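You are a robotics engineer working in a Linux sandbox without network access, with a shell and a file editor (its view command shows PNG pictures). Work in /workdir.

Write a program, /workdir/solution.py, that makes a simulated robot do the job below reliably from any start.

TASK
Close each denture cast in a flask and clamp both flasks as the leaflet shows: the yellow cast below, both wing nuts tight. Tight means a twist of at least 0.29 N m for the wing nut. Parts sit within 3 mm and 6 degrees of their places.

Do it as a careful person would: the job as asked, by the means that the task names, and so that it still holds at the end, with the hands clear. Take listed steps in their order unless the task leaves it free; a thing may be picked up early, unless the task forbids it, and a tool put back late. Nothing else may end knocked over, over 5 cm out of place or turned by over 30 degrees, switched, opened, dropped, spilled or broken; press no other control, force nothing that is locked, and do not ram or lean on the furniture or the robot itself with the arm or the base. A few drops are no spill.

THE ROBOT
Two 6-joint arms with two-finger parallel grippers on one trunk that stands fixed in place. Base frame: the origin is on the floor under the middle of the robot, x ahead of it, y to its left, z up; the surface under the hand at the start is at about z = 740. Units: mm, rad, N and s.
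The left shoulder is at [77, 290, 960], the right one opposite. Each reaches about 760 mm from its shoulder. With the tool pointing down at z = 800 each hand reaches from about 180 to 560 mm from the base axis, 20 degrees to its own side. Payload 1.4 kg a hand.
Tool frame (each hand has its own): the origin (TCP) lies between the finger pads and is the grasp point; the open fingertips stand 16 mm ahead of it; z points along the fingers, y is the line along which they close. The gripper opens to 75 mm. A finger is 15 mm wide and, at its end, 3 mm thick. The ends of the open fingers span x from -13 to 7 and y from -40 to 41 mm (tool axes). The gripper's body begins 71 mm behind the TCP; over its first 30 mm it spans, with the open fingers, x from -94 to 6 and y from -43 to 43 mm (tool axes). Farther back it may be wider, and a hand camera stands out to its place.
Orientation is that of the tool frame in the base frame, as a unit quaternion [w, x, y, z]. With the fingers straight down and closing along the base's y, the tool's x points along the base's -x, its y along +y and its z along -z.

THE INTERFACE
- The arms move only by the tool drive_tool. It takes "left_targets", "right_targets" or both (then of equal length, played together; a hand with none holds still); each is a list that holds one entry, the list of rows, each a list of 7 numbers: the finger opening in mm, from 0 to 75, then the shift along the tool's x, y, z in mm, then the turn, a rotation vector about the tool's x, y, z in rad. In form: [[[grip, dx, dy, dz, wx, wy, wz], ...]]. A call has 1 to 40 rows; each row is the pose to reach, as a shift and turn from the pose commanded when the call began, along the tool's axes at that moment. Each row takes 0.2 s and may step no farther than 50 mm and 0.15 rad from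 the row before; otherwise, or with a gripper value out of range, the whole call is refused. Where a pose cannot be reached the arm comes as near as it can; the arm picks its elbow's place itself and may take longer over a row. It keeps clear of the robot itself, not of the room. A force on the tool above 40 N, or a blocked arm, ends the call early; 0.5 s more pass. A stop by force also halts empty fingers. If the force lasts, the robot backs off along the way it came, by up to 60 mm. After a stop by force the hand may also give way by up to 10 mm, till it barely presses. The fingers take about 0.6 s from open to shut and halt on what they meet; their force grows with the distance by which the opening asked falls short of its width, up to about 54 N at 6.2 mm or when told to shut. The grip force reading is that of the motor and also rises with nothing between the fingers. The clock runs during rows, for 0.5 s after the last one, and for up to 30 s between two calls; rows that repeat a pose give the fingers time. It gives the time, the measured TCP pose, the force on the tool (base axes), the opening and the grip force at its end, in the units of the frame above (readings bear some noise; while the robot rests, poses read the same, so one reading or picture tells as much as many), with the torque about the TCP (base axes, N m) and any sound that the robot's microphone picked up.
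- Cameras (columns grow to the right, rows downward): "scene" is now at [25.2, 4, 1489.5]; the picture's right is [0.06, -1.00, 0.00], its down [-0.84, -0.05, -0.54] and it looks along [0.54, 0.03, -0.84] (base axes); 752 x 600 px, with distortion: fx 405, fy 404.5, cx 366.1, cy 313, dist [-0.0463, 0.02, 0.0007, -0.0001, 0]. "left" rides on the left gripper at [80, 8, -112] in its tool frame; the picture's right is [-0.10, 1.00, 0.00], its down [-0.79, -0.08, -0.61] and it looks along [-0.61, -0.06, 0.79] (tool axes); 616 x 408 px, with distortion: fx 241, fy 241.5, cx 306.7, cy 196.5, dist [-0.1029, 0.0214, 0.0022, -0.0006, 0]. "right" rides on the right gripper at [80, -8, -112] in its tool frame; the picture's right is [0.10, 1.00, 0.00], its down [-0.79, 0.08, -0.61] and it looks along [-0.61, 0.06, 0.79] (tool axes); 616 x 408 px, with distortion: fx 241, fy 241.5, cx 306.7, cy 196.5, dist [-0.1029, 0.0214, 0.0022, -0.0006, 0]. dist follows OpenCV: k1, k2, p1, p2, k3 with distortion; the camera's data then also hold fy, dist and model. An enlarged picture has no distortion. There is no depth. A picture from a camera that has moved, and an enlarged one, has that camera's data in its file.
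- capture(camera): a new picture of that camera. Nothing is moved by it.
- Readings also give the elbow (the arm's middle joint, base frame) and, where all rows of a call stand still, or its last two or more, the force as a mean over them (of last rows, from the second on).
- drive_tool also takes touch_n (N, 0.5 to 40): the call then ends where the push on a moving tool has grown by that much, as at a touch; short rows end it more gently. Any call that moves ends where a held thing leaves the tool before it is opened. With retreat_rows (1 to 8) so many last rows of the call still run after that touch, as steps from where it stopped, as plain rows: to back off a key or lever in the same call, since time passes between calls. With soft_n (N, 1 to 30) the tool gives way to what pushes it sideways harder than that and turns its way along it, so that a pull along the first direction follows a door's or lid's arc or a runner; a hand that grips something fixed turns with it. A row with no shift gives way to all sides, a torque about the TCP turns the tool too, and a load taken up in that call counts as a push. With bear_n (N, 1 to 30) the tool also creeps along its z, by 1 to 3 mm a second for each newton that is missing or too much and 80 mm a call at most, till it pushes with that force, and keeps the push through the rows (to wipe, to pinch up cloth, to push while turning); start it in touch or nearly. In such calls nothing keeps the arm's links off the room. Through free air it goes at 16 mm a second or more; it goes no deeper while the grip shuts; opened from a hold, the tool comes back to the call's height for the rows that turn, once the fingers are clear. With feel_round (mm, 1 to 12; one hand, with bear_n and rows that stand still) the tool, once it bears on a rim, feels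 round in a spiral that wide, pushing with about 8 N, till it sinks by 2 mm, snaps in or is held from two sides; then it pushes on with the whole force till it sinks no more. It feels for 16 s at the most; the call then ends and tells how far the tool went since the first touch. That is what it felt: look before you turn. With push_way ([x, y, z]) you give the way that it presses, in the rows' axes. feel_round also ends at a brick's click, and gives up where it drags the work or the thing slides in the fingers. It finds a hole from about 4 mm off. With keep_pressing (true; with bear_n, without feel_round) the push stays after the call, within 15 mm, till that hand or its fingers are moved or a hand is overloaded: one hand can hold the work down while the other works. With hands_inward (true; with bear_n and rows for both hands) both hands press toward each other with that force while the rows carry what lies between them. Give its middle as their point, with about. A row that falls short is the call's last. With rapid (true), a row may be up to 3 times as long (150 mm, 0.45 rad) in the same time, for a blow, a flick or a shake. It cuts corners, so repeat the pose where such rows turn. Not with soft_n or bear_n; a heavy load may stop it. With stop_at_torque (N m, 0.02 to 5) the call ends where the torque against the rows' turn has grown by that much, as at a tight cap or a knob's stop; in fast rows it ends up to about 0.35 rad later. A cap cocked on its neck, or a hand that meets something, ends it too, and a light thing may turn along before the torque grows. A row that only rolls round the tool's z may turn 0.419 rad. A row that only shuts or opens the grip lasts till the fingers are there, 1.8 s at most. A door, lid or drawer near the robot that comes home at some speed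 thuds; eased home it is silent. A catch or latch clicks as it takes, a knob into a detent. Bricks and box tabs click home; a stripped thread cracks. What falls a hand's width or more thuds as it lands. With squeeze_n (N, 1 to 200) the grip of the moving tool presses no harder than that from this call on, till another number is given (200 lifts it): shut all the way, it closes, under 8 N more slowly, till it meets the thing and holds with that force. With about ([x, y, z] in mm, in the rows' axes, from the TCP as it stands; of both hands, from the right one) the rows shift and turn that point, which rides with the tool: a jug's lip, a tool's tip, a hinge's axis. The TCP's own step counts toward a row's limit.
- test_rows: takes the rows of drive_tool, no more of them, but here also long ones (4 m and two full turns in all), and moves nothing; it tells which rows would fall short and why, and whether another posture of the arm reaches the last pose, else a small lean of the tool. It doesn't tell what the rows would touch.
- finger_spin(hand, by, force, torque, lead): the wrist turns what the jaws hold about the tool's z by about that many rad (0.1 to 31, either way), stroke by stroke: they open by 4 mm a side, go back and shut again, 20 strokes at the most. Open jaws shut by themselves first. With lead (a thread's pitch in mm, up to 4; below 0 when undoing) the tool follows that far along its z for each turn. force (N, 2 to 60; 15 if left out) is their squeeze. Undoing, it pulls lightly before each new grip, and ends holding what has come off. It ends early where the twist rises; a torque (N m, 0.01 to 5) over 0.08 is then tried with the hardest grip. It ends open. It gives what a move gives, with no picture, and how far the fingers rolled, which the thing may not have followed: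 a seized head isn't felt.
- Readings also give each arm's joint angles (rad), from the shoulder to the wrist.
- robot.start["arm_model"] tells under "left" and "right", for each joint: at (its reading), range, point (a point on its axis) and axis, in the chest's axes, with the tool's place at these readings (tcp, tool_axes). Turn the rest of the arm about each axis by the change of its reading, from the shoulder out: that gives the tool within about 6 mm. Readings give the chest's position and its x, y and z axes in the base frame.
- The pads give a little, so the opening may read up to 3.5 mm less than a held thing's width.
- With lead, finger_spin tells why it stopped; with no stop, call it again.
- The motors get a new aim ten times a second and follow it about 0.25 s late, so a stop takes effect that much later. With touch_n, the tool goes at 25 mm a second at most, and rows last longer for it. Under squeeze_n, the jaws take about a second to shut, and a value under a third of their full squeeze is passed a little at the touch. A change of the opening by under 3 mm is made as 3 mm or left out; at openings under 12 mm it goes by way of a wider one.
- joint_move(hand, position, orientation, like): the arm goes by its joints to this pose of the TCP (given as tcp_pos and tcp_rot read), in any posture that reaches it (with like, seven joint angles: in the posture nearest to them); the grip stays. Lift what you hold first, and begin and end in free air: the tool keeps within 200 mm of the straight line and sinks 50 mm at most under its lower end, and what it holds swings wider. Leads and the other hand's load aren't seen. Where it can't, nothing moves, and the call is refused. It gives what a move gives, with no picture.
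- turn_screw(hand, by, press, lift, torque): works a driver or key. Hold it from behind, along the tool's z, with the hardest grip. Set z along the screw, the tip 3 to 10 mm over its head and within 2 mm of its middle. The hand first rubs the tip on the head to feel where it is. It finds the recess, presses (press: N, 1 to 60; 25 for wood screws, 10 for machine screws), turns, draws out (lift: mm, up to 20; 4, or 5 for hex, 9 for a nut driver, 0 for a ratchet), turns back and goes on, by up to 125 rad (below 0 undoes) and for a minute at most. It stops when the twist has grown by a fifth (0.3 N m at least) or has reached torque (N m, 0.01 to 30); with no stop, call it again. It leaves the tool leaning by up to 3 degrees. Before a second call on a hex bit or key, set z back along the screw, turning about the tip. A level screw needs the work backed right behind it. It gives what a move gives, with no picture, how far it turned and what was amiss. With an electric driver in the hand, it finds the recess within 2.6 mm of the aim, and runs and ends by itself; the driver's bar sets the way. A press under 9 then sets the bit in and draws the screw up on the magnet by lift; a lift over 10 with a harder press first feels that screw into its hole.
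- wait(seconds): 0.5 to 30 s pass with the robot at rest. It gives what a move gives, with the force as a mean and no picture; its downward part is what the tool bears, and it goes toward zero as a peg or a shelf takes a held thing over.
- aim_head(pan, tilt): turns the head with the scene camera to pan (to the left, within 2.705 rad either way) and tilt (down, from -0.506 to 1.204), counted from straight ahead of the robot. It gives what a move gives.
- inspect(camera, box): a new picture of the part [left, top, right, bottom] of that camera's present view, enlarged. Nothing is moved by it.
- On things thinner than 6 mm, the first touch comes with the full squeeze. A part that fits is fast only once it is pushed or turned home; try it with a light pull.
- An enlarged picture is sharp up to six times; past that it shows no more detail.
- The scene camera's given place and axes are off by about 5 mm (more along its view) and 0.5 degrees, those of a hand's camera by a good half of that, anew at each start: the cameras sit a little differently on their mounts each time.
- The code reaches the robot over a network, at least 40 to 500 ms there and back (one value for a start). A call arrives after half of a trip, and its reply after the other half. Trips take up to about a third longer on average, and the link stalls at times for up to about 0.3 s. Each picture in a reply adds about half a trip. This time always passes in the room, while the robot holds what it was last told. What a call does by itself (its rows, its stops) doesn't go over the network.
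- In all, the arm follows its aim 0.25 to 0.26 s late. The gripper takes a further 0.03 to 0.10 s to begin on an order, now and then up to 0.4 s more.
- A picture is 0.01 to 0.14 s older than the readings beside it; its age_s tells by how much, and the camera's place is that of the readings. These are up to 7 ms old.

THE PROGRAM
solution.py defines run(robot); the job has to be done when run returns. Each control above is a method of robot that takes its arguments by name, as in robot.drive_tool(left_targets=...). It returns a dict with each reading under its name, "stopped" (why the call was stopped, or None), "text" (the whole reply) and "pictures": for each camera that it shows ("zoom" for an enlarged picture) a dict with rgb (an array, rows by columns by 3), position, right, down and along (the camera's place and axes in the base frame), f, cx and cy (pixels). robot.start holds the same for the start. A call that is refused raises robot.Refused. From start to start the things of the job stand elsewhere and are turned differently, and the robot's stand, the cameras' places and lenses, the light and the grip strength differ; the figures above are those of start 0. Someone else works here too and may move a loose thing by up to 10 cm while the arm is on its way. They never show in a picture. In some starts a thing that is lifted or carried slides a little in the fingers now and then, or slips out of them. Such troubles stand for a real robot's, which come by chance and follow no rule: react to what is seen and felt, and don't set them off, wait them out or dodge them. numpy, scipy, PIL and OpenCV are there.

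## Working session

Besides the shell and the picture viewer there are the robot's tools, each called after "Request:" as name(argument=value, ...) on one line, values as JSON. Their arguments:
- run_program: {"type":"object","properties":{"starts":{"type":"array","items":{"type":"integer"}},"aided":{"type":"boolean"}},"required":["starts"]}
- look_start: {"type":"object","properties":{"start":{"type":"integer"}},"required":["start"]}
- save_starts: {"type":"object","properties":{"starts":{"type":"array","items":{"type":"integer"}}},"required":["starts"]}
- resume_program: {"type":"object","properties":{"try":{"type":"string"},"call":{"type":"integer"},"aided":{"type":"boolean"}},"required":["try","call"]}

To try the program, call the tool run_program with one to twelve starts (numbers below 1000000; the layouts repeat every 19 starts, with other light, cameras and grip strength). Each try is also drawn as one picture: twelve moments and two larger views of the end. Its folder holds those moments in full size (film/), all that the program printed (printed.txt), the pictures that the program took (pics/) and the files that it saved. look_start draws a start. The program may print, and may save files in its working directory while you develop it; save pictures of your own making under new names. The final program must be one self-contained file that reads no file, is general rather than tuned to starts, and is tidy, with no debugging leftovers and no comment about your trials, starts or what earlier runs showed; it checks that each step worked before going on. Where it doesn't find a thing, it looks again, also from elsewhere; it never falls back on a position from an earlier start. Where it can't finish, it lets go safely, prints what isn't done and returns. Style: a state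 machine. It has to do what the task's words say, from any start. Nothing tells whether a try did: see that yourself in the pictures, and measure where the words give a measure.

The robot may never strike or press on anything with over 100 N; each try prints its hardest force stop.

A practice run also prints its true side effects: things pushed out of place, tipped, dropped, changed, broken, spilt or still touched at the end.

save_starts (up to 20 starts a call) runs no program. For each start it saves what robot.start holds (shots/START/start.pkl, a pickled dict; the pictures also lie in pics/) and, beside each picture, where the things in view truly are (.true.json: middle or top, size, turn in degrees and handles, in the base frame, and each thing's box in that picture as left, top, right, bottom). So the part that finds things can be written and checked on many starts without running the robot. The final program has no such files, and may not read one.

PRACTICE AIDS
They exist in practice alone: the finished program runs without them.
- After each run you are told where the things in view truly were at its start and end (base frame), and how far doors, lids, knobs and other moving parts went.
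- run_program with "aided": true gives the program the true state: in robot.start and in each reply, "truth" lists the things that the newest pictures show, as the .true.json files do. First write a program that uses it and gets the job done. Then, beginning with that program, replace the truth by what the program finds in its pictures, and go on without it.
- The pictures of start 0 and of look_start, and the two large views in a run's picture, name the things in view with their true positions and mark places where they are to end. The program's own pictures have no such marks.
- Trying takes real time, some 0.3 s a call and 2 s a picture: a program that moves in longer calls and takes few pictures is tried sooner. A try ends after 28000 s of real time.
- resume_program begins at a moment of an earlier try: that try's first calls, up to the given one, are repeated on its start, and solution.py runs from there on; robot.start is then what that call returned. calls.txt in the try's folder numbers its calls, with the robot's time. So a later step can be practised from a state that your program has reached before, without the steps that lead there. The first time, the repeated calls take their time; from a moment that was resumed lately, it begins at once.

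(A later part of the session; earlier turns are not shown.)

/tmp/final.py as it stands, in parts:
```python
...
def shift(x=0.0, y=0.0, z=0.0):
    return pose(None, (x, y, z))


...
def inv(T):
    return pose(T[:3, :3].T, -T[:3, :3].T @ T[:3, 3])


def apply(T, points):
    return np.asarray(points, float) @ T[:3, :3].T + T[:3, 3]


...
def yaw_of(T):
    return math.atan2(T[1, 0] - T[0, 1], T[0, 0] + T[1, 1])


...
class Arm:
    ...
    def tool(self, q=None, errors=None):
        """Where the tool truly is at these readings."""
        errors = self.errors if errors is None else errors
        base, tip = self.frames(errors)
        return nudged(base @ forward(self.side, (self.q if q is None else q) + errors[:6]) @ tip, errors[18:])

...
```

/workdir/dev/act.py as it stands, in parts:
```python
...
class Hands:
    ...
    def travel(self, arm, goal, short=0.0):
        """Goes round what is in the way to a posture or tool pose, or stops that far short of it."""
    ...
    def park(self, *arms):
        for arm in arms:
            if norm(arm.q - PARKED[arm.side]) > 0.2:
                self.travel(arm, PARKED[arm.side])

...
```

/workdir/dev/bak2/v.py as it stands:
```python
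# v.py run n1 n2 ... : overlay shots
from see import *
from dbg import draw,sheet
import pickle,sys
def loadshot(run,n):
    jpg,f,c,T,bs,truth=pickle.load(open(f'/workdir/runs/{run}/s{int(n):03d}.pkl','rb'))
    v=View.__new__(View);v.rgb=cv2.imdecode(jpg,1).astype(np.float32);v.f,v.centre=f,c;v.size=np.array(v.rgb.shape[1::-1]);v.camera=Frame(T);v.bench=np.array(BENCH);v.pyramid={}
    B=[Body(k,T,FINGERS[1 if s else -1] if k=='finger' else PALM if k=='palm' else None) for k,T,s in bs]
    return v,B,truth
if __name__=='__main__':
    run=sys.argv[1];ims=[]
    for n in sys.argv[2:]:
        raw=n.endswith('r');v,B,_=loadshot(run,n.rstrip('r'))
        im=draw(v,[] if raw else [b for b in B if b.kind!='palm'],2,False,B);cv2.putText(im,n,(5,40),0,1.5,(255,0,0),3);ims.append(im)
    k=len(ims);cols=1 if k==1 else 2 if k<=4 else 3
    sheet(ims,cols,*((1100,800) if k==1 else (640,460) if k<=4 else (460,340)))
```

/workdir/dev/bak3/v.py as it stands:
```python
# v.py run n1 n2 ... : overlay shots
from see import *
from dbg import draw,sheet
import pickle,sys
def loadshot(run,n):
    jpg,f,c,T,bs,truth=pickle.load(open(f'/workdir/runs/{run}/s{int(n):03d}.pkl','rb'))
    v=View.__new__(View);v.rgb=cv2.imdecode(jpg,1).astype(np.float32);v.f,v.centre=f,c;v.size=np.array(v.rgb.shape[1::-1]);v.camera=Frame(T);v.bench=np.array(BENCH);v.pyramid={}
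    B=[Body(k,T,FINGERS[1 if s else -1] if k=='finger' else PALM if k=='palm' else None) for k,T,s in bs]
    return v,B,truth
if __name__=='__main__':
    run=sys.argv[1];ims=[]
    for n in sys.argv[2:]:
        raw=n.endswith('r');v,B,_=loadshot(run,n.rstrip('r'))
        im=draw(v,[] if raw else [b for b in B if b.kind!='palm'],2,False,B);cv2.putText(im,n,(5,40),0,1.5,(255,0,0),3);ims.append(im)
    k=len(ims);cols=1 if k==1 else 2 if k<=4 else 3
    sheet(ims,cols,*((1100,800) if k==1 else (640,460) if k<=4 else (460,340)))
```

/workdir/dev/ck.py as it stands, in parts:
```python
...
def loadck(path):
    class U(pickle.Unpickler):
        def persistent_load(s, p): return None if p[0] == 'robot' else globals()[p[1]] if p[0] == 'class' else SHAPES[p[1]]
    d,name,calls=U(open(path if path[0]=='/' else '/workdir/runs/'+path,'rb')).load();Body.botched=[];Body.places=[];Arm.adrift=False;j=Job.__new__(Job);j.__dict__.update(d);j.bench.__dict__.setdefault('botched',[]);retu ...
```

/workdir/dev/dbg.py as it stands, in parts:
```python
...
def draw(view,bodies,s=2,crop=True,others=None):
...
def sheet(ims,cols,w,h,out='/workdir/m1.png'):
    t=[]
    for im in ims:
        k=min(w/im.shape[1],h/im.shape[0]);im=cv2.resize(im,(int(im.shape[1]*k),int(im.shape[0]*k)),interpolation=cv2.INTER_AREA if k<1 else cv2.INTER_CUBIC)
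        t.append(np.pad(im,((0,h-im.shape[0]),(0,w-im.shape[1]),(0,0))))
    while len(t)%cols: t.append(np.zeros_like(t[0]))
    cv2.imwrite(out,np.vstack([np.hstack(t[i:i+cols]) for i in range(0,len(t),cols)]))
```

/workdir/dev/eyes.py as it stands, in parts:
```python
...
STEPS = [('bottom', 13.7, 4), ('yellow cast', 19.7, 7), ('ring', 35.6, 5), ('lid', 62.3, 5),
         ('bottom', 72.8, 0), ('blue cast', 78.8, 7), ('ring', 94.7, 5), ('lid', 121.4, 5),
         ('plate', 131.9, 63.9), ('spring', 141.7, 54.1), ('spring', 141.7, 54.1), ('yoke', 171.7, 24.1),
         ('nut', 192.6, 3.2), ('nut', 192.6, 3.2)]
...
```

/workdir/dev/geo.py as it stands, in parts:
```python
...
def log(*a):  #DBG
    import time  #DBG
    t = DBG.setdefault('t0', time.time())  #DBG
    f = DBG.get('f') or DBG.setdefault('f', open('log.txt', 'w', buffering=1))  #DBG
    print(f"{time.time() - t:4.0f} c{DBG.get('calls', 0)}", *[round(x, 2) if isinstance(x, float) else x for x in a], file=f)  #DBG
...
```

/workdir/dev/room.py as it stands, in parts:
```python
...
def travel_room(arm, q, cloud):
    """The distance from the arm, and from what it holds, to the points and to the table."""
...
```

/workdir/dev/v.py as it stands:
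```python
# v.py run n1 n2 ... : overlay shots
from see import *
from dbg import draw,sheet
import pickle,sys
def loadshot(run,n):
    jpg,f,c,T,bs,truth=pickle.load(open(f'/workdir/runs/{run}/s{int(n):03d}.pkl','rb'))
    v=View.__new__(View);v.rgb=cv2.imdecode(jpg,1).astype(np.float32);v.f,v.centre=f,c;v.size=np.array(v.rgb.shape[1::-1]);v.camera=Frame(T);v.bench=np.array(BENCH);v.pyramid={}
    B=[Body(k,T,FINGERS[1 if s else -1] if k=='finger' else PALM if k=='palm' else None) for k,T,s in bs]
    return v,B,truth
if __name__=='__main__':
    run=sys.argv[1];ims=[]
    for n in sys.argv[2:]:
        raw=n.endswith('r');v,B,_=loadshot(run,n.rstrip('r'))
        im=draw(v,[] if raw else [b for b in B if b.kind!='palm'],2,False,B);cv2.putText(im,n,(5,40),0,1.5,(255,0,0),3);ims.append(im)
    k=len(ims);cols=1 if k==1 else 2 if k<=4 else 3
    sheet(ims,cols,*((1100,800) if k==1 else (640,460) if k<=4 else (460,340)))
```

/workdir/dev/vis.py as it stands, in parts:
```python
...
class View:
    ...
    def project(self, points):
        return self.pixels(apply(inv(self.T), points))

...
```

View /workdir/m1.png

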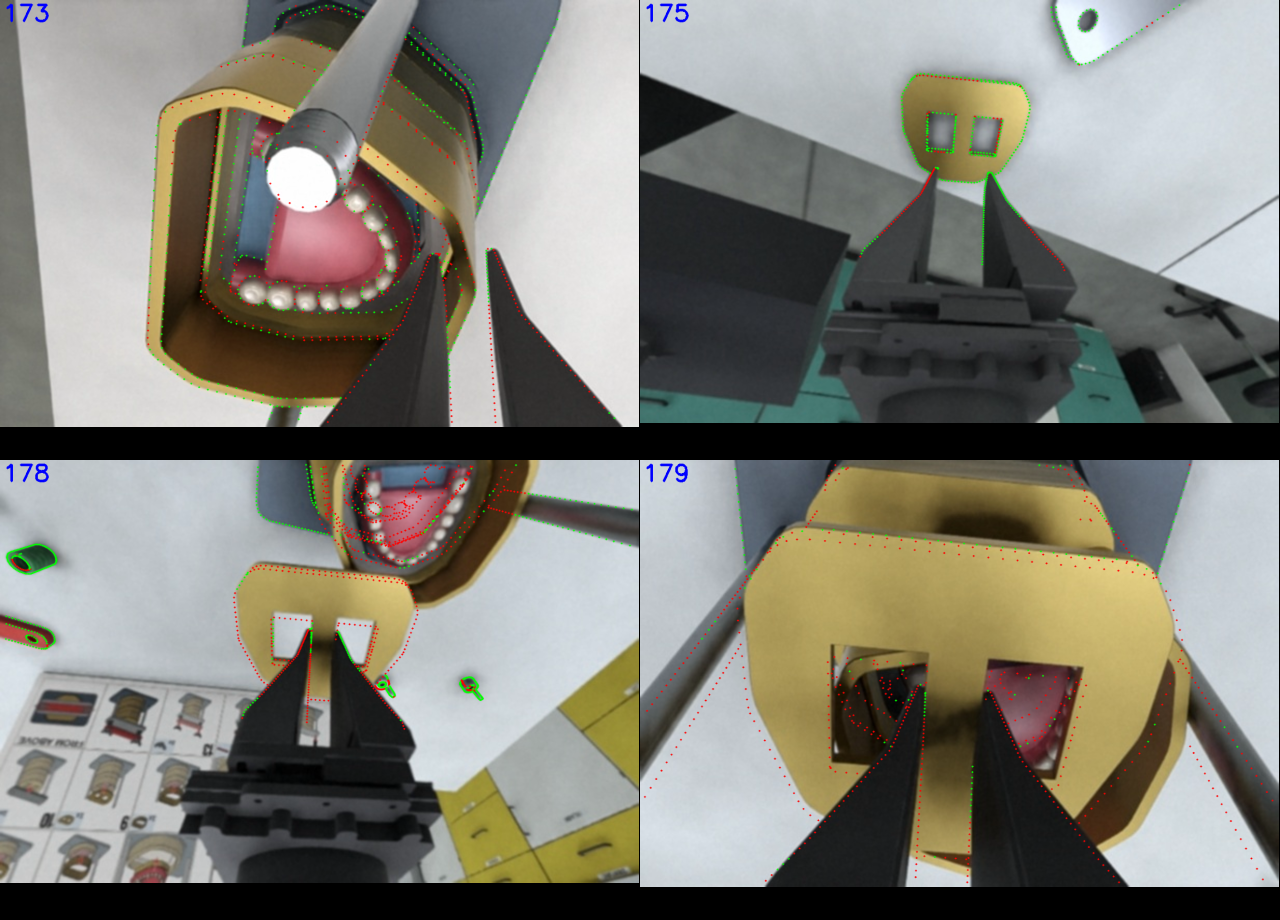

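```bash
cd /workdir/dev; cat arm.py | sed -n 1,300p; cat room.py; cat ck.py; sed -n 700,722p ../runs/041_start94/log.txt
```

```text
from vis import *
# ---------------------------------------------------------------- arms

DOWN = np.diag([-1.0, 1.0, -1.0])
WRIST_TO_TCP = np.array([44.0, 0.0, 166.3])
LOWEST = np.array([-2.3, -1.3, 0.45, -1.535, -1.535, -2.058])
HIGHEST = np.array([2.3, 2.05, 3.05, 1.535, 1.535, 2.058])
STIFFNESS = np.array([80.0, 80.0, 80.0, 10.0, 10.0, 10.0])
FRICTION = np.array([7.5, 27.0, 19.0, 19.0, 20.0, 16.0]) / 1000
PRELOAD = np.array([5.0, 0.0, 0.0, 8.0, 8.0, 7.0]) / 1000
SCATTER = np.array([1.8, 3.5, 3.0, 3.0, 2.0, 2.0]) / 1000
WEIGHT = {'bottom': 5.4, 'ring': 2.9, 'lid': 4.0, 'yellow cast': 1.2, 'blue cast': 1.2, 'plate': 5.5, 'yoke': 3.5}
# Spreads of an arm's errors: its joints' zeros, its base, its tool, and what changes with posture.
ARM_ERRORS = np.array([0.022] * 6 + [4.5] * 3 + [0.012] * 3 + [1.0] * 3 + [0.004] * 3 + [1.3, 1.3, 0.8] + [0.003] * 3)


def links(side, q):
    """Where shoulder, elbow, forearm's end and wrist are, and the tool's pose."""
    swing, pitch = rot_z(q[0]), rot_y(q[1] + q[2] + q[3] - math.pi)
    shoulder = np.array([60.0, 300.0 * side, 960.0]) + 20 * swing[:, 0]
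    elbow = shoulder + swing @ rot_y(q[1]) @ (0, 0, 264)
    forearm = elbow + swing @ rot_y(q[1] + q[2] - math.pi / 2) @ (245, 0, 60)
    wrist = forearm - 74 * swing @ pitch[:, 2]
    R = swing @ pitch @ rot_x(q[4]) @ rot_z(q[5]) @ DOWN
    return np.array([shoulder, elbow, forearm, wrist]), pose(R, wrist + R @ WRIST_TO_TCP)


def forward(side, q):
    return links(side, q)[1]


def inverse(side, T):
    """The joint angles for a tool pose, or None if it is too far."""
    x, y, z = T[:3, 3] - T[:3, :3] @ WRIST_TO_TCP - (60, 300 * side, 960)
    swing = math.atan2(y, x)
    M = rot_z(-swing) @ T[:3, :3] @ DOWN
    pitch = math.atan2(M[0, 2], M[2, 2])
    r, z = math.hypot(x, y) - 20 + 74 * math.sin(pitch), z + 74 * math.cos(pitch)
    upper, lower = 264, math.hypot(245, 60)
    cosine = (r * r + z * z - upper ** 2 - lower ** 2) / (2 * upper * lower)
    if abs(cosine) > 1:
        return None
    bend = math.acos(cosine)
    lean = math.atan2(r, z) - math.atan2(lower * math.sin(bend), upper + lower * cosine)
    elbow = bend + math.atan2(60, 245)
    return np.array([swing, lean, elbow, wrap(pitch + math.pi - lean - elbow), math.asin(np.clip(-M[1, 2], -1, 1)),
                     math.atan2(M[1, 0], M[1, 1])])


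def jacobian(side, q):
    T = forward(side, q)
    return np.column_stack([gap(forward(side, q + step), T) for step in 1e-5 * np.eye(6)]) / 1e-5


def leeway(q):
    """How far the joints are from their limits, with room left to overcome friction."""
    return -9.0 if q is None else float((np.minimum(q - LOWEST, HIGHEST - q) - FRICTION).min())


def stretch(q):
    """From 0 for a bent elbow to 1 for one so straight that it can't be steered well."""
    return min(max(1.0 - q[2], 0) / 0.35, 1.0)


class Arm:
    """An arm's readings, what is known of its errors and friction, and what it holds."""

    def __init__(self, name, start):
        self.name, self.side = name, 1 if name == 'left' else -1
        self.errors, self.doubt = np.zeros(len(ARM_ERRORS)), np.diag(ARM_ERRORS ** 2)
        self.q = None
        self.read(start)
        self.aim, self.adrift, self.grip = self.q.copy(), True, 75.0
        self.mount = inv(forward(self.side, self.q)) @ stated_pose(start['pictures'][name])
        self.friction, self.sag, self.load_sag = FRICTION.copy(), np.zeros(6), np.zeros(6)
        self.held, self.hold = None, None

    def read(self, reply):
        angles = reply[self.name + '_joint angles']
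        q = np.array([-self.side * angles[0], angles[1], angles[3], angles[4],
                      self.side * (angles[5] - math.pi / 2), self.side * angles[6]])
        J = jacobian(self.side, q)[:3]
        miss = reply[self.name + '_tcp_pos'] - forward(self.side, q)[:3, 3]
        q += J.T @ np.linalg.solve(J @ J.T + 2e4 * np.eye(3), miss)
        if self.q is not None:
            travel = norm(q - self.q)
            keep = np.ones(len(ARM_ERRORS))
            keep[18:] = math.exp(-travel / 1.5 - 0.05 * min(travel / 0.01, 1))
            self.errors *= keep
            self.doubt = self.doubt * np.outer(keep, keep) + np.diag((1 - keep ** 2) * ARM_ERRORS ** 2)
        self.q, self.opening = q, reply[self.name + '_opening']
        self.force = np.array(reply[self.name + '_ft_force'])
        self.torque = np.array(reply[self.name + '_wrist_torque'])

    def frames(self, errors):
        base = shift(60, 300 * self.side, 960)
        return nudged(base, errors[6:12]) @ inv(base), nudged(np.eye(4), errors[12:18])

    def tool(self, q=None, errors=None):
        """Where the tool truly is at these readings."""
        errors = self.errors if errors is None else errors
        base, tip = self.frames(errors)
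        return nudged(base @ forward(self.side, (self.q if q is None else q) + errors[:6]) @ tip, errors[18:])

    def joints(self, T):
        """The readings at which the tool truly has this pose, or None."""
        base, tip = self.frames(self.errors)
        q = inverse(self.side, inv(base) @ nudged(T, -self.errors[18:]) @ inv(tip))
        return None if q is None else q - self.errors[:6]

    def nearest(self, T):
        """Readings for a pose, with the fingers tipped outward as little as the reach demands; or None."""
        axis = np.cross(self.outward(T[:3, 3]), UP)
        tipped = (self.joints(nudged(T, np.r_[0, 0, 0, rad(pitch) * axis])) for pitch in np.arange(0, 12, 0.5))
        return next((q for q in tipped if q is not None and q[3] < HIGHEST[3] - 0.03 and q[2] > LOWEST[2] + 0.2), None)

    def outward(self, point):
        return unit((point - np.array([60, 300 * self.side, 0])) * (1, 1, 0))

    def camera(self, q=None):
        """The hand camera's pose, its covariance, and how it depends on the arm's errors."""
        T = self.tool(q) @ self.mount
        J = np.column_stack([gap(self.tool(q, self.errors + step) @ self.mount, T) / step.sum()
                             for step in np.diag(0.01 * ARM_ERRORS)])
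        return T, J @ self.doubt @ J.T, J

    def learn(self, T, covariance):
        """Takes in the camera's pose as fitted to a picture, with camera() as the prior."""
        _, before, J = self.camera()
        gain = self.doubt @ J.T @ np.linalg.inv(before)
        for _ in range(2):
            self.errors += gain @ gap(T, self.tool() @ self.mount)
        self.doubt -= gain @ (before - covariance) @ gain.T

    def motion(self, point, q=None):
        """How a point that rides with the tool shifts, and how the tool turns, with each joint."""
        q = self.q if q is None else q
        J = jacobian(self.side, q + self.errors[:6])
        J[:3] += np.cross(J[3:].T, point - self.tool(q)[:3, 3]).T
        return J

    def strain(self, force, point, q=None):
        """How far the commands must lead the joints for the tool to exert a force."""
        return self.motion(point, q)[:3].T @ force / 1000 / STIFFNESS

    def neutral(self, q):
        """The command that holds the arm and its load at these readings."""
        if not self.held:
            return q + self.sag
        middle = apply(self.tool(q) @ self.hold, self.held.shape.middle)
        return q + self.sag + self.load_sag + self.strain(WEIGHT.get(self.held.kind, 0) * UP, middle, q)

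    def aims(self, path):
        """The commands that make the joints follow a path of readings in spite of friction."""
        steps = np.diff(np.vstack([self.q, path]), axis=0)
        return np.array([self.neutral(q) for q in path]) + self.friction * np.sign(steps) * (abs(steps) > 1e-5)

    def adapt(self, start, path):
        """Learns sag and friction from where a free move has ended."""
        before = np.vstack([start, path])[-4:][0]
        way = np.sign(path[-1] - before) * (abs(path[-1] - before) > 0.002)
        miss = np.clip(path[-1] - self.q, -0.015, 0.015)
        sag = self.load_sag if self.held else self.sag
        sag[:] = np.clip(sag + 0.35 * miss * abs(way), -0.06, 0.06)
        self.friction = np.clip(self.friction + 0.2 * miss * way, 0.5 * FRICTION, 1.6 * FRICTION)


class Stopped(Exception):
    """A move ended early."""


class Drive:
    """Sends joint paths to the robot as rows."""

    def __init__(self, robot):
        self.robot = robot
        self.arms = [Arm(name, robot.start) for name in ('left', 'right')]
        for arm in self.arms:
            self.anchor(arm)

    def note(self, reply):
        for arm in self.arms:
            arm.read(reply)
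        return reply

    def anchor(self, arm):
        """Makes the commanded pose known, by commanding the pose that the arm has."""
        arm.aim = np.clip(arm.neutral(arm.q), LOWEST, HIGHEST)
        T = forward(arm.side, arm.aim)
        try:
            self.note(self.robot.joint_move(hand=arm.name, position=T[:3, 3].tolist(),
                                            orientation=np.roll(Rotation.from_matrix(T[:3, :3]).as_quat(), 1).tolist()))
            arm.adrift = False
        except self.robot.Refused:
            log('ANCHOR REFUSED')  #DBG
            arm.adrift = True

    def send(self, aims, **options):
        """Plays the commands {arm: joint angles}, one a row, or more rows where a step is too long.

        Returns whether the robot took them all as they were.
        """
        arms = list(aims)
        count = max(len(aims[arm]) for arm in arms)
        last, steps = np.array([arm.aim for arm in arms]), []
        for k in range(count):
            goal = np.clip([aims[arm][min(k, len(aims[arm]) - 1)] for arm in arms], LOWEST, HIGHEST)
            gaps = np.array([gap(forward(arm.side, a), forward(arm.side, b)) for arm, a, b in zip(arms, goal, last)])
            length = max(norm(gaps[:, :3], axis=1).max() / 44, norm(gaps[:, 3:], axis=1).max() / 0.12)
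            n = 1 + int(length / (3 if options.get('rapid') else 1))
            steps += list(np.linspace(last, goal, n + 1)[1:])
            last = goal
        while steps:
            origins = [inv(forward(arm.side, arm.aim)) for arm in arms]
            rows = []
            while steps and len(rows) < 40 and not (rows and norm(np.array(rows[-1])[:, 4:], axis=1).max() > 1.8):
                last = steps.pop(0)
                rows.append([[float(arm.grip), *gap(origin @ forward(arm.side, q), np.eye(4)).tolist()]
                             for arm, origin, q in zip(arms, origins, last)])
            targets = {arm.name + '_targets': [[row[k] for row in rows]] for k, arm in enumerate(arms)}
            reply = self.note(self.robot.drive_tool(**targets, **options))
            DBG['reply'] = reply  #DBG
            short = 'out of reach' in reply['text']
            for arm, q in zip(arms, last):
                arm.aim = q
                if reply['stopped'] or short or arm.adrift:
                    self.anchor(arm)
            if reply['stopped'] or short and steps:
                raise Stopped(reply['stopped'] or 'the arm fell short')
        return not short

    def follow(self, paths, free=True, **options):
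        """Moves the arms along {arm: readings, one a row} and rests them there."""
        aims, starts = {}, {arm: arm.q for arm in paths}
        for arm, path in paths.items():
            moving = arm.aims(path)
            aims[arm] = np.vstack([moving, moving[-1], arm.neutral(path[-1]) + PRELOAD])
            still = abs(path - arm.q).max(0) < 4e-4
            aims[arm][:, still] = arm.aim[still]
        as_planned = self.send(aims, **options)
        for arm, path in paths.items():
            log(f'  f {arm.name[0]} n{len(path)}', (arm.q - path[-1]) * 1000, 'mm', gap(arm.tool(), arm.tool(path[-1]))[:3], arm.held and arm.held.kind, arm.force)  #DBG
            if free and as_planned:
                arm.adapt(starts[arm], path)

    def grip(self, arms, opening, squeeze=200):
        for arm in arms:
            arm.grip = opening
        self.send({arm: [arm.aim] for arm in arms}, squeeze_n=squeeze)

    def relax(self, arms):
        self.send({arm: [arm.neutral(arm.q)] for arm in arms})


def eased(length, stride):
    """Shares of a way, one a row, that start and end gently."""
    count = int(length / stride + 2 * min(math.sqrt(length / stride), 1.5)) + 1
    speed = np.minimum(np.minimum(np.arange(1, count + 1), np.arange(count, 0, -1)), 3.0)
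    return np.cumsum(speed) / speed.sum()


def swing(arm, start, goal):
    """A path that is straight in the joints."""
    a, b = forward(arm.side, start), forward(arm.side, goal)
    step = gap(b, a)
    length = max(norm(step[:3]) / (28 if arm.held else 40), norm(step[3:]) / 0.11, abs(goal - start).max() / 0.11)
    return start + np.outer(eased(length, 1), goal - start)


def reached(arm, poses, start=None):
    """The path through some tool poses, as far as the arm reaches."""
    path = [arm.q if start is None else start]
    for q in map(arm.nearest, poses):
        path.append(path[-1] if q is None else np.clip(q, LOWEST, HIGHEST))
    return np.array(path[1:])


def straight(arm, T, stride=15.0):
    """A path that is straight for the tool."""
    start = arm.tool()
    step = gap(T, start)
    return reached(arm, [nudged(start, share * step) for share in eased(norm(step[:3]) + 200 * norm(step[3:]), stride)])


def correction(q, J, miss, weights):
    """The step of as few joints as pays that removes a miss; J tells what each joint does to it."""
    scatter = SCATTER + 0.015 * stretch(q) * np.eye(6)[2]
    best, least = np.zeros(6), norm(weights @ miss) ** 2 - 1
    for choice in itertools.product((False, True), repeat=6):
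        chosen = np.flatnonzero(choice)
        if len(chosen):
            A = weights @ J[:, chosen]
            step = np.linalg.solve(A.T @ A + 100 * np.eye(len(chosen)), A.T @ weights @ miss)
            cost = norm(weights @ miss - A @ step) ** 2 + norm(A * scatter[chosen]) ** 2
            if cost < least:
                best, least = np.zeros(6), cost
                best[chosen] = step
    return best


from arm import *
# ---------------------------------------------------------------- room to move


def block(x0, x1, y0, y1, z0, z1):
    return [(x, y, z) for x in (x0, x1) for y in (y0, y1) for z in (z0, z1)]


FINGER_CORNERS = FINGERS[1].faces.reshape(-1, 3)
FINGER_TIP = Hull(FINGER_CORNERS[FINGER_CORNERS[:, 2] > -15])
FINGER_ROOT = Hull(np.vstack([FINGER_CORNERS[FINGER_CORNERS[:, 2] < -14], block(-90, 6, 0, 24, -71, -62)]))
HOUSING = [Hull(block(-94, 6, -43, 43, -101, -64)),
           Hull(np.vstack([circle(32, z, -44, n=8) for z in (-100, -200)] + [block(-95, -73, -25, 25, -115, -100)]))]
CAMERAS = {side: [Hull(apply(pose(rot_y(-0.66), (80, 8 * side, -112)), block(-14, 14, -14, 14, -20, 6))),
                  Hull(block(-20, -10, -6, 6, -132, -118) + block(75, 85, 8 * side - 6, 8 * side + 6, -132, -118))]
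           for side in (1, -1)}
LINK_RADIUS = 48.0
PALM = solid(Shape(), [outline(rectangle(52, 48), z) - (44, 0, 0) for z in (-100, -55)], BLACK).finish()
SHOULDER_PLATE = np.mgrid[110:153:14, -415:416:10, 870:895:12].reshape(3, -1).T.astype(float)


def hand_points(arm, T, opening):
    """Corners of the hand, to stand for it as an obstacle."""
    finger = FINGERS[1].cloud[::3] + (0, opening / 2, 0)
    rest = [hull.corners for hull in HOUSING + CAMERAS[arm.side]]
    middles = [(corners[:, None] + corners).reshape(-1, 3) / 2 for corners in rest]
    return apply(T, np.vstack([finger, finger * (1, -1, 1)] + middles))


def finger_room(T, opening, cloud):
    """The distance from the fingertips to the nearest of the points."""
    local = apply(inv(T), cloud)
    local[:, 1] = abs(local[:, 1]) - opening / 2
    return FINGER_TIP.distance(local)


def hand_room(side, T, opening, cloud):
    """The distance from the hand above its fingertips to the points and to the table."""
    local = apply(inv(T), cloud)
    local = local[norm(local - (-20, 0, -100), axis=1) < 190]
    hulls = HOUSING + CAMERAS[side]
    room = min(hull.distance(local) for hull in hulls)
    roots = block(-90, 6, -opening / 2 - 24, opening / 2 + 24, -71, -62)
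    corners = np.vstack([hull.corners for hull in hulls] + [roots])
    local[:, 1] = abs(local[:, 1]) - opening / 2
    return min(room, FINGER_ROOT.distance(local) + 3, apply(T, corners)[:, 2].min() - TABLE)


def link_room(side, q, cloud):
    """The distance from the forearm and the wrist to the points."""
    (_, elbow, forearm, wrist), _ = links(side, q)
    outward = rot_z(q[0]) @ rot_y(q[1] + q[2] + q[3] - math.pi)[:, 0]
    cloud = cloud[cloud[:, 2] > min(forearm[2], wrist[2], wrist[2] + 45 * outward[2]) - LINK_RADIUS - 40]
    room = 60.0
    for a, b in ((elbow, forearm), (forearm, wrist), (wrist, wrist + 45 * outward)):
        along = np.clip((cloud - a) @ (b - a) / ((b - a) @ (b - a)), 0, 1)
        room = min(room, norm(cloud - a - along[:, None] * (b - a), axis=1).min(initial=999) - LINK_RADIUS)
    return room


def travel_room(arm, q, cloud):
    """The distance from the arm, and from what it holds, to the points and to the table."""
    T = arm.tool(q)
    cloud = cloud[(cloud[:, 2] > TABLE + 60) | (abs(cloud - T[:3, 3]).max(1) < (220 if T[2, 3] < TABLE + 170 else 0))]
    tips = apply(T, block(-6, 6, -arm.grip / 2 - 3, arm.grip / 2 + 3, 15, 16))
    opening = max(arm.grip, arm.opening)
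    room = min(finger_room(T, opening, cloud), hand_room(arm.side, T, opening, cloud),
               link_room(arm.side, q, cloud), tips[:, 2].min() - TABLE)
    if arm.held:
        carried, hull = T @ arm.hold, arm.held.shape.hull
        room = min(room, hull.distance(apply(inv(carried), cloud)), apply(carried, hull.corners)[:, 2].min() - TABLE)
    return room


# ---------------------------------------------------------------- grasps


class Grasp:
    """A tool pose in a part's frame, with the part's width there and the opening to come and go with.

    The closing fingers may turn the part; closed is the tool's pose after that.
    """

    def __init__(self, spot, heading, pitch, width, play, cost=0.0, fit_to_place=True, turn=0.0):
        R = rot_z(heading) @ rot_y(-pitch) @ DOWN
        lowest = (FINGER_TIP.corners * (1, 0, 1) @ R[2]).min()
        self.T = pose(R, (*(spot[:2] - 10 * R[:2, 2]), spot[2] - lowest))
        self.closed, self.depth = pose(rot_z(-turn)) @ self.T, spot[2]
        self.width, self.opening = width, min(width + 2 * play, 75.0)
        self.pitch, self.cost = pitch, cost + 2.5 * abs(pitch)
        self.fit_to_place = fit_to_place and abs(pitch) < rad(25)


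def pinches(kind):
    """Where a part can be pinched: fingertip spot, closing direction, width, play, cost, fitness for placing."""
    across, along = math.pi / 2, 0.0
    if kind in ('ring', 'bottom'):
        wall, z = (3.9, 17.0) if kind == 'ring' else (7.1, 14.5)
        for a, b in zip(FLASK, np.roll(FLASK, -1, 0)):
            length, way = norm(b - a), unit(b - a)
            inward = np.array([-way[1], way[0]])
            for offset in [] if length < 20 else [0] if length < 60 else [0, -10, 10, -20, 20]:
                spot = (a + b) / 2 + offset * way + wall / 2 * inward
                cost = 0.4 * (length < 30) + abs(offset) / 50
                yield (*spot, z), math.atan2(inward[1], inward[0]), wall, 8, cost, True
    elif kind == 'lid':
        yield (0, 0, 2), along, 14, 7.5, 0, True
        for sign in (1, -1):
            yield (38.4 * sign, 7, 2), along, 18.7, 8, 1, False
            yield (18 * sign, 28.4, 2), across, 24.8, 8, 1, False
    elif kind in ('plate', 'yoke'):
        for x in (0, -12, 12, -25, 25, -45, 45):
            yield (x, 0, 1.5), across, 48 if kind == 'plate' else 26, 10, abs(x) / 25, abs(x) < 20
    elif kind.endswith('cast'):
        yield (0, 13, 14.5), along, 61, 7, 0, True
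        yield (0, -4.5, 14), across, 48, 9, 1.5, False
    elif kind == 'spring':
        for heading in np.arange(12) * math.pi / 12:
            yield (0, 0, 11), heading, 20.6, 10, 0, True
            yield (0, 0, 18), heading, 20.6, 10, 0.5, False
    elif kind == 'nut':
        yield (0, 0, 3), across, 20, 10, 0, True
        yield (0, 0, 13), along, 47.4, 9, 1, False
        for sign in (1, -1):
            yield (17 * sign, 0, 11), across, 4, 10, 0.7, False


# Further grasps, each as the fingers' pitch in degrees and the height of their tips.
SPRING_ON_ITS_SIDE = ((-65, -1), (-90, -13), (90, 6), (65, 8))
NUT_AT_ARMS_LENGTH = ((44, 3), (50, 3), (52, 5), (54, 7.6))


def all_grasps(kind):
    for spot, closing, width, play, cost, fit in pinches(kind):
        for heading in (closing - math.pi / 2, closing + math.pi / 2):
            for pitch in np.radians([0, -10, 10, -20, 20, -30, 30, -38, 38, 44, 50, 55, 58]):
                yield Grasp(spot, heading, pitch, width, play, cost, fit and (kind != 'nut' or not pitch))
    if kind == 'spring':
        for heading, (pitch, z) in itertools.product(np.radians(range(0, 360, 15)), SPRING_ON_ITS_SIDE):
            yield Grasp((0, 0, z), heading, rad(pitch), 20.6, 10, 0, False)
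    if kind == 'nut':
        askews = np.radians([17, -17, 35, -35, 52, -52])
        for heading, askew, (pitch, z) in itertools.product((0, math.pi), askews, NUT_AT_ARMS_LENGTH):
            turn = askew - np.clip(askew, -rad(18), rad(18))
            play, cost = 10 + 15 * abs(turn), 1.5 + 2 * abs(turn)
            yield Grasp((0, 0, z), heading + askew, rad(pitch), 20, play, cost, False, turn)


def grasps_of(kind):
    cloud = SHAPES[kind].cloud

    def fits(grasp):
        fingers = finger_room(grasp.T, grasp.opening, cloud[cloud[:, 2] > grasp.depth - 0.5])
        hand = hand_room(1, shift(z=TABLE) @ grasp.T, grasp.opening, cloud + TABLE * UP)
        return fingers > 1 and (hand > 3 or abs(grasp.pitch) > rad(60))

    return sorted(filter(fits, all_grasps(kind)), key=lambda grasp: grasp.cost)


GRASPS = {kind: grasps_of(kind) for kind in SHAPES if kind != 'clamp'}


from job import *
import pickle
def loadck(path):
    class U(pickle.Unpickler):
        def persistent_load(s, p): return None if p[0] == 'robot' else globals()[p[1]] if p[0] == 'class' else SHAPES[p[1]]
    d,name,calls=U(open(path if path[0]=='/' else '/workdir/runs/'+path,'rb')).load();Body.botched=[];Body.places=[];Arm.adrift=False;j=Job.__new__(Job);j.__dict__.update(d);j.bench.__dict__.setdefault('botched',[]);return j
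1324 c362 clamp [345.1 -22.5] 88.92 reach 383.09
1324 c362 MOVE ('lid', 'right', np.float64(0.5), 'p', 0, array([ 259.0, -490.0]), True)
1324 c362 STATE take robot time 844.9
1332 c364   f l n24 [  0.1 -14.9   1.9 -22.2  12.2  -0.0] mm [-0.2  4.6  3.7] None [ 0.1 -1.3 -1.2]
1336 c365   f r n21 [  1.9  12.3   4.4 -11.8   0.2  -2.9] mm [ 0.2  0.7 -3.9] None [-1.2 -0.4 -1.0]
1338 c366   locate r w1 f241 share 0.86 seen 285 [-0.5 -0.2  0.5 -0.0  0.0 -0.0]
1338 c366   shot 175 around
1340 c367   f r n8 [-1.0  0.9  3.0 -1.9  5.3 -2.1] mm [-0.1  1.0 -0.5] None [-1.2  0.2 -1.6]
1341 c368   locate r w1 f703 share 0.65 seen 196 [-0.0  0.2 -0.4  0.0 -0.0  0.0]
1341 c368   shot 176 at
1343 c369   f r n6 [ 2.0  3.9 -6.7  1.9 -0.4 -2.7] mm [ 1.4 -1.1 -0.0] None [-0.1 -0.4  0.2]
1344 c370   f r n1 [ 0.1  0.4 -0.7 -4.0  2.3 -0.1] mm [ 1.1 -0.7  0.2] None [-0.7 -0.4 -0.7]
1344 c370 at grasp [ 0.8  1.0  0.0  0.1 -0.1  0.0]
1345 c371 gripped lid 13.9 of 14 force 56.9
1348 c372   f r n6 [ 0.7  0.5 -1.8 -6.0 -2.0 -0.6] mm [ 1.2 -1.7  0.2] lid [-0.1  0.2 -3.2]
1349 c373   held s1 share 0.79 seen 169 [ 0.1 -0.1 -0.1 -0.1  0.0  0.1]
1349 c373   shot 177 fit
1349 c373 STATE put_on robot time 869.6
1367 c375   f r n33 [ -2.2 -11.9   5.5  -3.7  12.2  -0.5] mm [-0.1  1.2  4.1] lid [ 3.3  2.9 -1.9]
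1368 c376   locate r w1 f241 share 0.44 seen 620 [-0.2  0.4  0.3 -0.1  0.2 -0.1]
1368 c376   shot 178 around
1377 c377   f r n8 [-2.1 14.8 -4.2  2.0  1.0  1.5] mm [ 0.3 -0.8 -4.7] lid [ 1.5  0.6 -4.0]
1379 c378   locate r w1 f584 share 0.31 seen 219 [-3.7 -0.5 -0.6 -0.1 -0.0 -0.0]
```

```bash
cd /workdir/dev; cat > t40.py <<'E'
from ck import *
import act
def run(ck, which):
    j=loadck(ck); h=j.hands; m=j.move
    paths=[]
    def follow(p, free=True, **o):
        for arm,path in p.items():
            paths.append((arm,np.vstack([arm.q,path])))
            other=h.other(arm)
            cloud=h.bench.cloud()
            stack=np.vstack([b.cloud for b in h.bench.stack])
            for q in np.vstack([arm.q,path]):
                T=arm.tool(q)
                print(arm.name,T[:3,3].round(),'q',q.round(2),'room %.0f stack %.0f'%(travel_room(arm,q,cloud),travel_room(arm,q,stack)))
            arm.q=path[-1]
    h.drive.follow=follow
    if which=='put':
        entry = shift(z=STEPS[len(j.bench.clamp.riders)][2]) @ m.goal
        print('entry',entry[:3,3])
        h.travel(m.arm, shift(z=13) @ entry @ inv(m.arm.hold), 90)
    else:
        h.park(h.other(m.arm))
run('041_start94/ck362_take.pkl','park')
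run('041_start94/ck373_put_on.pkl','put')
E
python t40.py
```

```text
left [381.0   2.0 889.0] q [-0.8  0.9  0.9  1.4 -0.0 -0.4] room 6 stack 6
left [388.0  12.0 892.0] q [-0.8  0.9  0.9  1.4 -0.0 -0.4] room 10 stack 10
left [402.0  33.0 899.0] q [-0.7  0.9  0.9  1.4 -0.0 -0.3] room 28 stack 28
left [419.0  66.0 910.0] q [-0.6  0.8  1.0  1.4 -0.0 -0.3] room 40 stack 40
left [433.0 100.0 920.0] q [-0.5  0.8  1.0  1.3 -0.0 -0.3] room 52 stack 52
left [443.0 135.0 930.0] q [-0.4  0.7  1.0  1.3 -0.0 -0.3] room 60 stack 60
left [450.0 170.0 939.0] q [-0.3  0.7  1.1  1.3 -0.0 -0.3] room 60 stack 60
left [453.0 205.0 947.0] q [-0.2  0.6  1.1  1.3 -0.0 -0.3] room 60 stack 60
left [453.0 240.0 956.0] q [-0.2  0.6  1.2  1.3 -0.0 -0.2] room 60 stack 60
left [449.0 274.0 963.0] q [-0.1  0.5  1.2  1.3 -0.0 -0.2] room 60 stack 60
left [442.0 307.0 971.0] q [ 0.0  0.5  1.2  1.3 -0.0 -0.2] room 60 stack 60
left [433.0 339.0 977.0] q [ 0.1  0.5  1.3  1.3 -0.0 -0.2] room 60 stack 60
left [420.0 369.0 984.0] q [ 0.2  0.4  1.3  1.3 -0.0 -0.2] room 60 stack 60
left [405.0 397.0 989.0] q [ 0.3  0.4  1.4  1.3 -0.0 -0.2] room 60 stack 60
left [387.0 423.0 994.0] q [ 0.4  0.3  1.4  1.3 -0.0 -0.1] room 60 stack 60
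left [367.0 447.0 999.0] q [ 0.5  0.3  1.4  1.3 -0.0 -0.1] room 60 stack 60
left [ 346.0  468.0 1003.0] q [ 0.5  0.2  1.5  1.2 -0.0 -0.1] room 60 stack 60
left [ 323.0  487.0 1007.0] q [ 0.6  0.2  1.5  1.2 -0.0 -0.1] room 60 stack 60
left [ 299.0  503.0 1010.0] q [ 0.7  0.1  1.6  1.2 -0.0 -0.1] room 60 stack 60
left [ 275.0  516.0 1012.0] q [ 0.8  0.1  1.6  1.2 -0.0 -0.1] room 60 stack 60
left [ 250.0  526.0 1014.0] q [ 0.9  0.0  1.6  1.2 -0.0 -0.1] room 60 stack 60
left [ 224.0  534.0 1016.0] q [ 1.0 -0.0  1.7  1.2 -0.0 -0.0] room 60 stack 60
left [ 199.0  539.0 1017.0] q [ 1.1 -0.1  1.7  1.2 -0.0 -0.0] room 60 stack 60
left [ 183.0  541.0 1017.0] q [ 1.1 -0.1  1.7  1.2 -0.0 -0.0] room 60 stack 60
left [ 174.0  542.0 1017.0] q [ 1.1 -0.1  1.8  1.2  0.0  0.0] room 60 stack 60
entry [343.6 -21.4 866.4]
right [ 262.0 -492.0  786.0] q [-0.9  0.3  2.4  0.5 -0.0 -1.9] room 28 stack 28
right [ 268.0 -491.0  788.0] q [-0.9  0.3  2.3  0.5 -0.0 -1.9] room 29 stack 29
right [ 279.0 -489.0  790.0] q [-0.8  0.3  2.3  0.5 -0.0 -1.8] room 32 stack 32
right [ 296.0 -484.0  795.0] q [-0.8  0.3  2.2  0.6 -0.0 -1.8] room 27 stack 36
right [ 313.0 -478.0  799.0] q [-0.7  0.4  2.2  0.6 -0.0 -1.7] room 32 stack 40
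right [ 330.0 -471.0  803.0] q [-0.7  0.4  2.1  0.6 -0.0 -1.7] room 36 stack 45
right [ 346.0 -462.0  808.0] q [-0.6  0.4  2.1  0.7 -0.0 -1.6] room 40 stack 49
right [ 361.0 -452.0  812.0] q [-0.6  0.4  2.0  0.7 -0.0 -1.6] room 44 stack 53
right [ 376.0 -441.0  816.0] q [-0.5  0.5  1.9  0.7 -0.0 -1.5] room 49 stack 58
right [ 390.0 -428.0  821.0] q [-0.5  0.5  1.9  0.8 -0.0 -1.5] room 52 stack 60
right [ 404.0 -414.0  825.0] q [-0.4  0.5  1.8  0.8 -0.0 -1.4] room 41 stack 60
right [ 416.0 -400.0  829.0] q [-0.4  0.5  1.8  0.8 -0.0 -1.4] room 41 stack 60
right [ 428.0 -384.0  834.0] q [-0.3  0.6  1.7  0.9 -0.0 -1.3] room 45 stack 60
right [ 438.0 -367.0  838.0] q [-0.3  0.6  1.6  0.9 -0.0 -1.3] room 50 stack 60
right [ 448.0 -349.0  842.0] q [-0.2  0.6  1.6  0.9 -0.0 -1.2] room 54 stack 60
right [ 456.0 -331.0  847.0] q [-0.2  0.6  1.5  1.0 -0.0 -1.2] room 58 stack 60
right [ 463.0 -312.0  851.0] q [-0.1  0.7  1.5  1.0 -0.0 -1.1] room 60 stack 60
right [ 469.0 -293.0  855.0] q [-0.1  0.7  1.4  1.1 -0.0 -1.1] room 60 stack 60
right [ 473.0 -273.0  859.0] q [-0.0  0.7  1.3  1.1 -0.0 -1.0] room 60 stack 60
right [ 476.0 -252.0  863.0] q [ 0.1  0.7  1.3  1.1 -0.0 -0.9] room 60 stack 60
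right [ 478.0 -232.0  867.0] q [ 0.1  0.8  1.2  1.1 -0.0 -0.9] room 59 stack 60
right [ 478.0 -211.0  871.0] q [ 0.1  0.8  1.2  1.2 -0.0 -0.8] room 60 stack 60
right [ 477.0 -190.0  875.0] q [ 0.2  0.8  1.1  1.2 -0.0 -0.8] room 55 stack 60
right [ 475.0 -169.0  878.0] q [ 0.2  0.8  1.0  1.2 -0.0 -0.7] room 57 stack 60
right [ 471.0 -148.0  882.0] q [ 0.3  0.9  1.0  1.3 -0.0 -0.7] room 59 stack 60
right [ 466.0 -128.0  885.0] q [ 0.4  0.9  0.9  1.3 -0.0 -0.6] room 58 stack 58
right [ 460.0 -107.0  888.0] q [ 0.4  0.9  0.9  1.4 -0.0 -0.6] room 46 stack 46
right [452.0 -87.0 892.0] q [ 0.5  0.9  0.8  1.4 -0.0 -0.5] room 33 stack 33
right [444.0 -68.0 895.0] q [ 0.5  1.0  0.7  1.4 -0.0 -0.5] room 24 stack 24
right [437.0 -55.0 897.0] q [ 0.5  1.0  0.7  1.4 -0.0 -0.4] room 19 stack 19
right [433.0 -49.0 898.0] q [ 0.6  1.0  0.7  1.5 -0.0 -0.4] room 16 stack 16
right [433.0 -49.0 898.0] q [ 0.6  1.0  0.7  1.5 -0.0 -0.4] room 16 stack 16
right [432.0 -48.0 898.0] q [ 0.6  1.0  0.7  1.5 -0.0 -0.4] room 15 stack 15
right [430.0 -47.0 898.0] q [ 0.6  1.0  0.7  1.4 -0.0 -0.4] room 15 stack 15
```

```bash
cd /workdir/runs/041_start94; ls | grep -v "^ck\|^s[0-9]"; ls film | head -20; ls pics | wc -l; sed -n 684,699p log.txt; cd /workdir/dev; python - <<'E'
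from ck import *
j=loadck('041_start94/ck362_take.pkl')
for b in j.bench.stack: print(b.kind,b.T[:3,3].round(1),round(math.degrees(yaw_of(b.T))), b.cloud[:,2].max())
a=j.arms[0]; print(a.tool().round(2), a.opening, a.grip)
print(apply(a.tool(),[(0,a.opening/2,16),(0,-a.opening/2,16)]))
E
```

```text
calls.txt
film
film.png
log.txt
pics
printed.txt
solution.py
00_0s.png
01_74s.png
02_131s.png
03_191s.png
04_333s.png
05_558s.png
06_885s.png
07_1149s.png
08_1421s.png
09_1664s.png
10_2052s.png
11_2422s.png
1162
1306 c356 line up [-0.6  0.5 -0.8 -1.0  0.6 -0.0] step [0.0 0.0 0.0 0.0 0.0 0.0]
1310 c357 lowered [-0.8  0.5  0.8 -1.4  0.1 -0.1] [-1.3  0.4  2.6]
1312 c358   locate l w1 f523 share 0.64 seen 348 [-0.6  0.2  0.2 -0.0  0.0 -0.0]
1312 c358   shot 171 at
1312 c358   held s1 share 0.71 seen 157 [-0.1  0.2  0.5 -0.1  0.3 -0.2]
1312 c358   shot 172 fit
1312 c358 seen    [-0.0  0.1  0.0 -1.2 -0.1  0.1] None
1312 c358 STATE leave robot time 838.9
1323 c361   f l n5 [ -0.1  -0.8  30.1 -31.7  -0.1  -1.1] mm [ 0.6 -0.4 -7.4] None [-1.8  1.8  0.1]
1323 c361 STATE check robot time 844.9
1324 c362   locate l w1 f565 share 0.65 seen 398 [ 1.2  0.4 -0.0  0.0 -0.0  0.0]
1324 c362   shot 173 at
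1324 c362   judge s1.2 share 0.83 seen 157 [ 0.0  0.1 -0.1 -0.9 -0.2 -0.3]
1324 c362   shot 174 fit
1324 c362 SITS ring [-0.0 -0.0  0.1 -0.3  0.1  0.4] [343.6 -21.4 834.6] None
1324 c362 STATE choose robot time 844.9
clamp [345.1 -22.5 740.0] 89 932.3
bottom [345.7 -22.5 753.7] 89 780.3999999999997
yellow cast [345.1 -22.8 759.7] 89 785.4599999999997
ring [345.7 -22.2 775.6] 89 807.3999999999996
lid [344.6 -22.5 802.3] 89 812.8
bottom [343.6 -21.4 812.8] 89 839.5
blue cast [342.9 -22.0 818.8] 89 844.56
ring [343.6 -21.4 834.7] 89 866.5
[[ -0.4   0.9  -0.0 380.9]
 [  0.9   0.4   0.0   2.3]
 [  0.0   0.0  -1.0 888.5]
 [  0.0   0.0   0.0   1.0]] 11.9 11.9
[[386.3   5.1 872.6]
 [375.4   0.1 872.5]]
```

```bash
cd /workdir/dev; grep -n "survey" ../runs/041_start94/log.txt | sed -n 1,40p | tail -15; python - <<'E'
from ck import *
import glob
for f in sorted(glob.glob('/workdir/runs/041_start94/ck439*')): print(f)
E
```

```text
1237:1911 c527 STATE survey robot time 1126.4
1239:1919 c531   shot 306 survey
1240:1919 c531   shot 307 survey
1241:1919 c531   shot 308 survey
1242:1919 c531 survey missing []
1726:2351 c665 STATE survey robot time 1335.6
1728:2358 c669   shot 429 survey
1729:2358 c669   shot 430 survey
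1730:2358 c669   shot 431 survey
1731:2358 c669 survey missing []
2037:2644 c757 STATE survey robot time 1486.2
2039:2653 c761   shot 506 survey
2040:2653 c761   shot 507 survey
2041:2653 c761   shot 508 survey
2042:2653 c761 survey missing []
/workdir/runs/041_start94/ck439_choose.pkl
/workdir/runs/041_start94/ck439_take.pkl
```

View /workdir/runs/041_start94/film/06_885s.png

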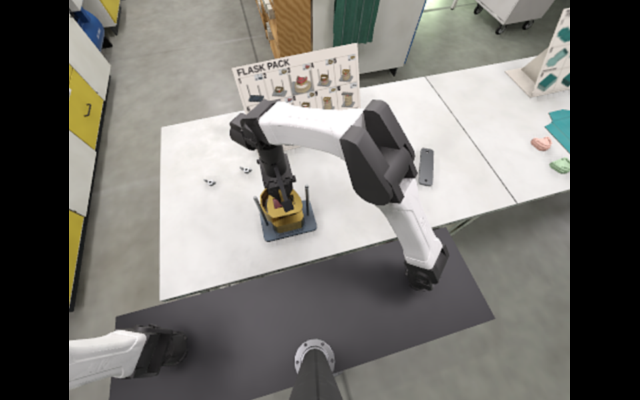

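```bash
cd /workdir/dev; grep -n "shot.*survey" ../runs/041_start94/log.txt | sed -n 1,60p | awk '{print $2,$4}' | tr '\n' ';'; python - <<'E'
from v import *
import glob,re
ns=[int(l.split()[3]) for l in open('/workdir/runs/041_start94/log.txt') if 'c439   shot' in l]
print(ns)
v,B,_=loadshot('041_start94',ns[1])
im=draw(v,[b for b in B],2,False,B)
raw=draw(v,[],2,False,B)
c=[b for b in B if b.kind=='clamp'][0]
p=(v.project(c.T[:3,3][None]+np.array([0,0,70]))[0]*2).astype(int)
s=220
crop=lambda im: cv2.resize(im[max(p[1]-s,0):p[1]+s,max(p[0]-s,0):p[0]+s],(640,640),interpolation=cv2.INTER_CUBIC)
sheet([crop(raw),crop(im)],2,640,640)
E
```

```text
81 shot;81 shot;81 shot;349 shot;349 shot;349 shot;421 shot;421 shot;421 shot;960 shot;960 shot;960 shot;c439 231;c439 232;c439 233;c531 306;c531 307;c531 308;c669 429;c669 430;c669 431;c761 506;c761 507;c761 508;c779 512;c779 513;c779 514;c798 519;c798 520;c798 521;c899 604;c899 605;c899 606;c1016 703;c1016 704;c1016 705;c1095 766;c1095 767;c1095 768;c1192 847;c1192 848;c1192 849;[231, 232, 233]
```

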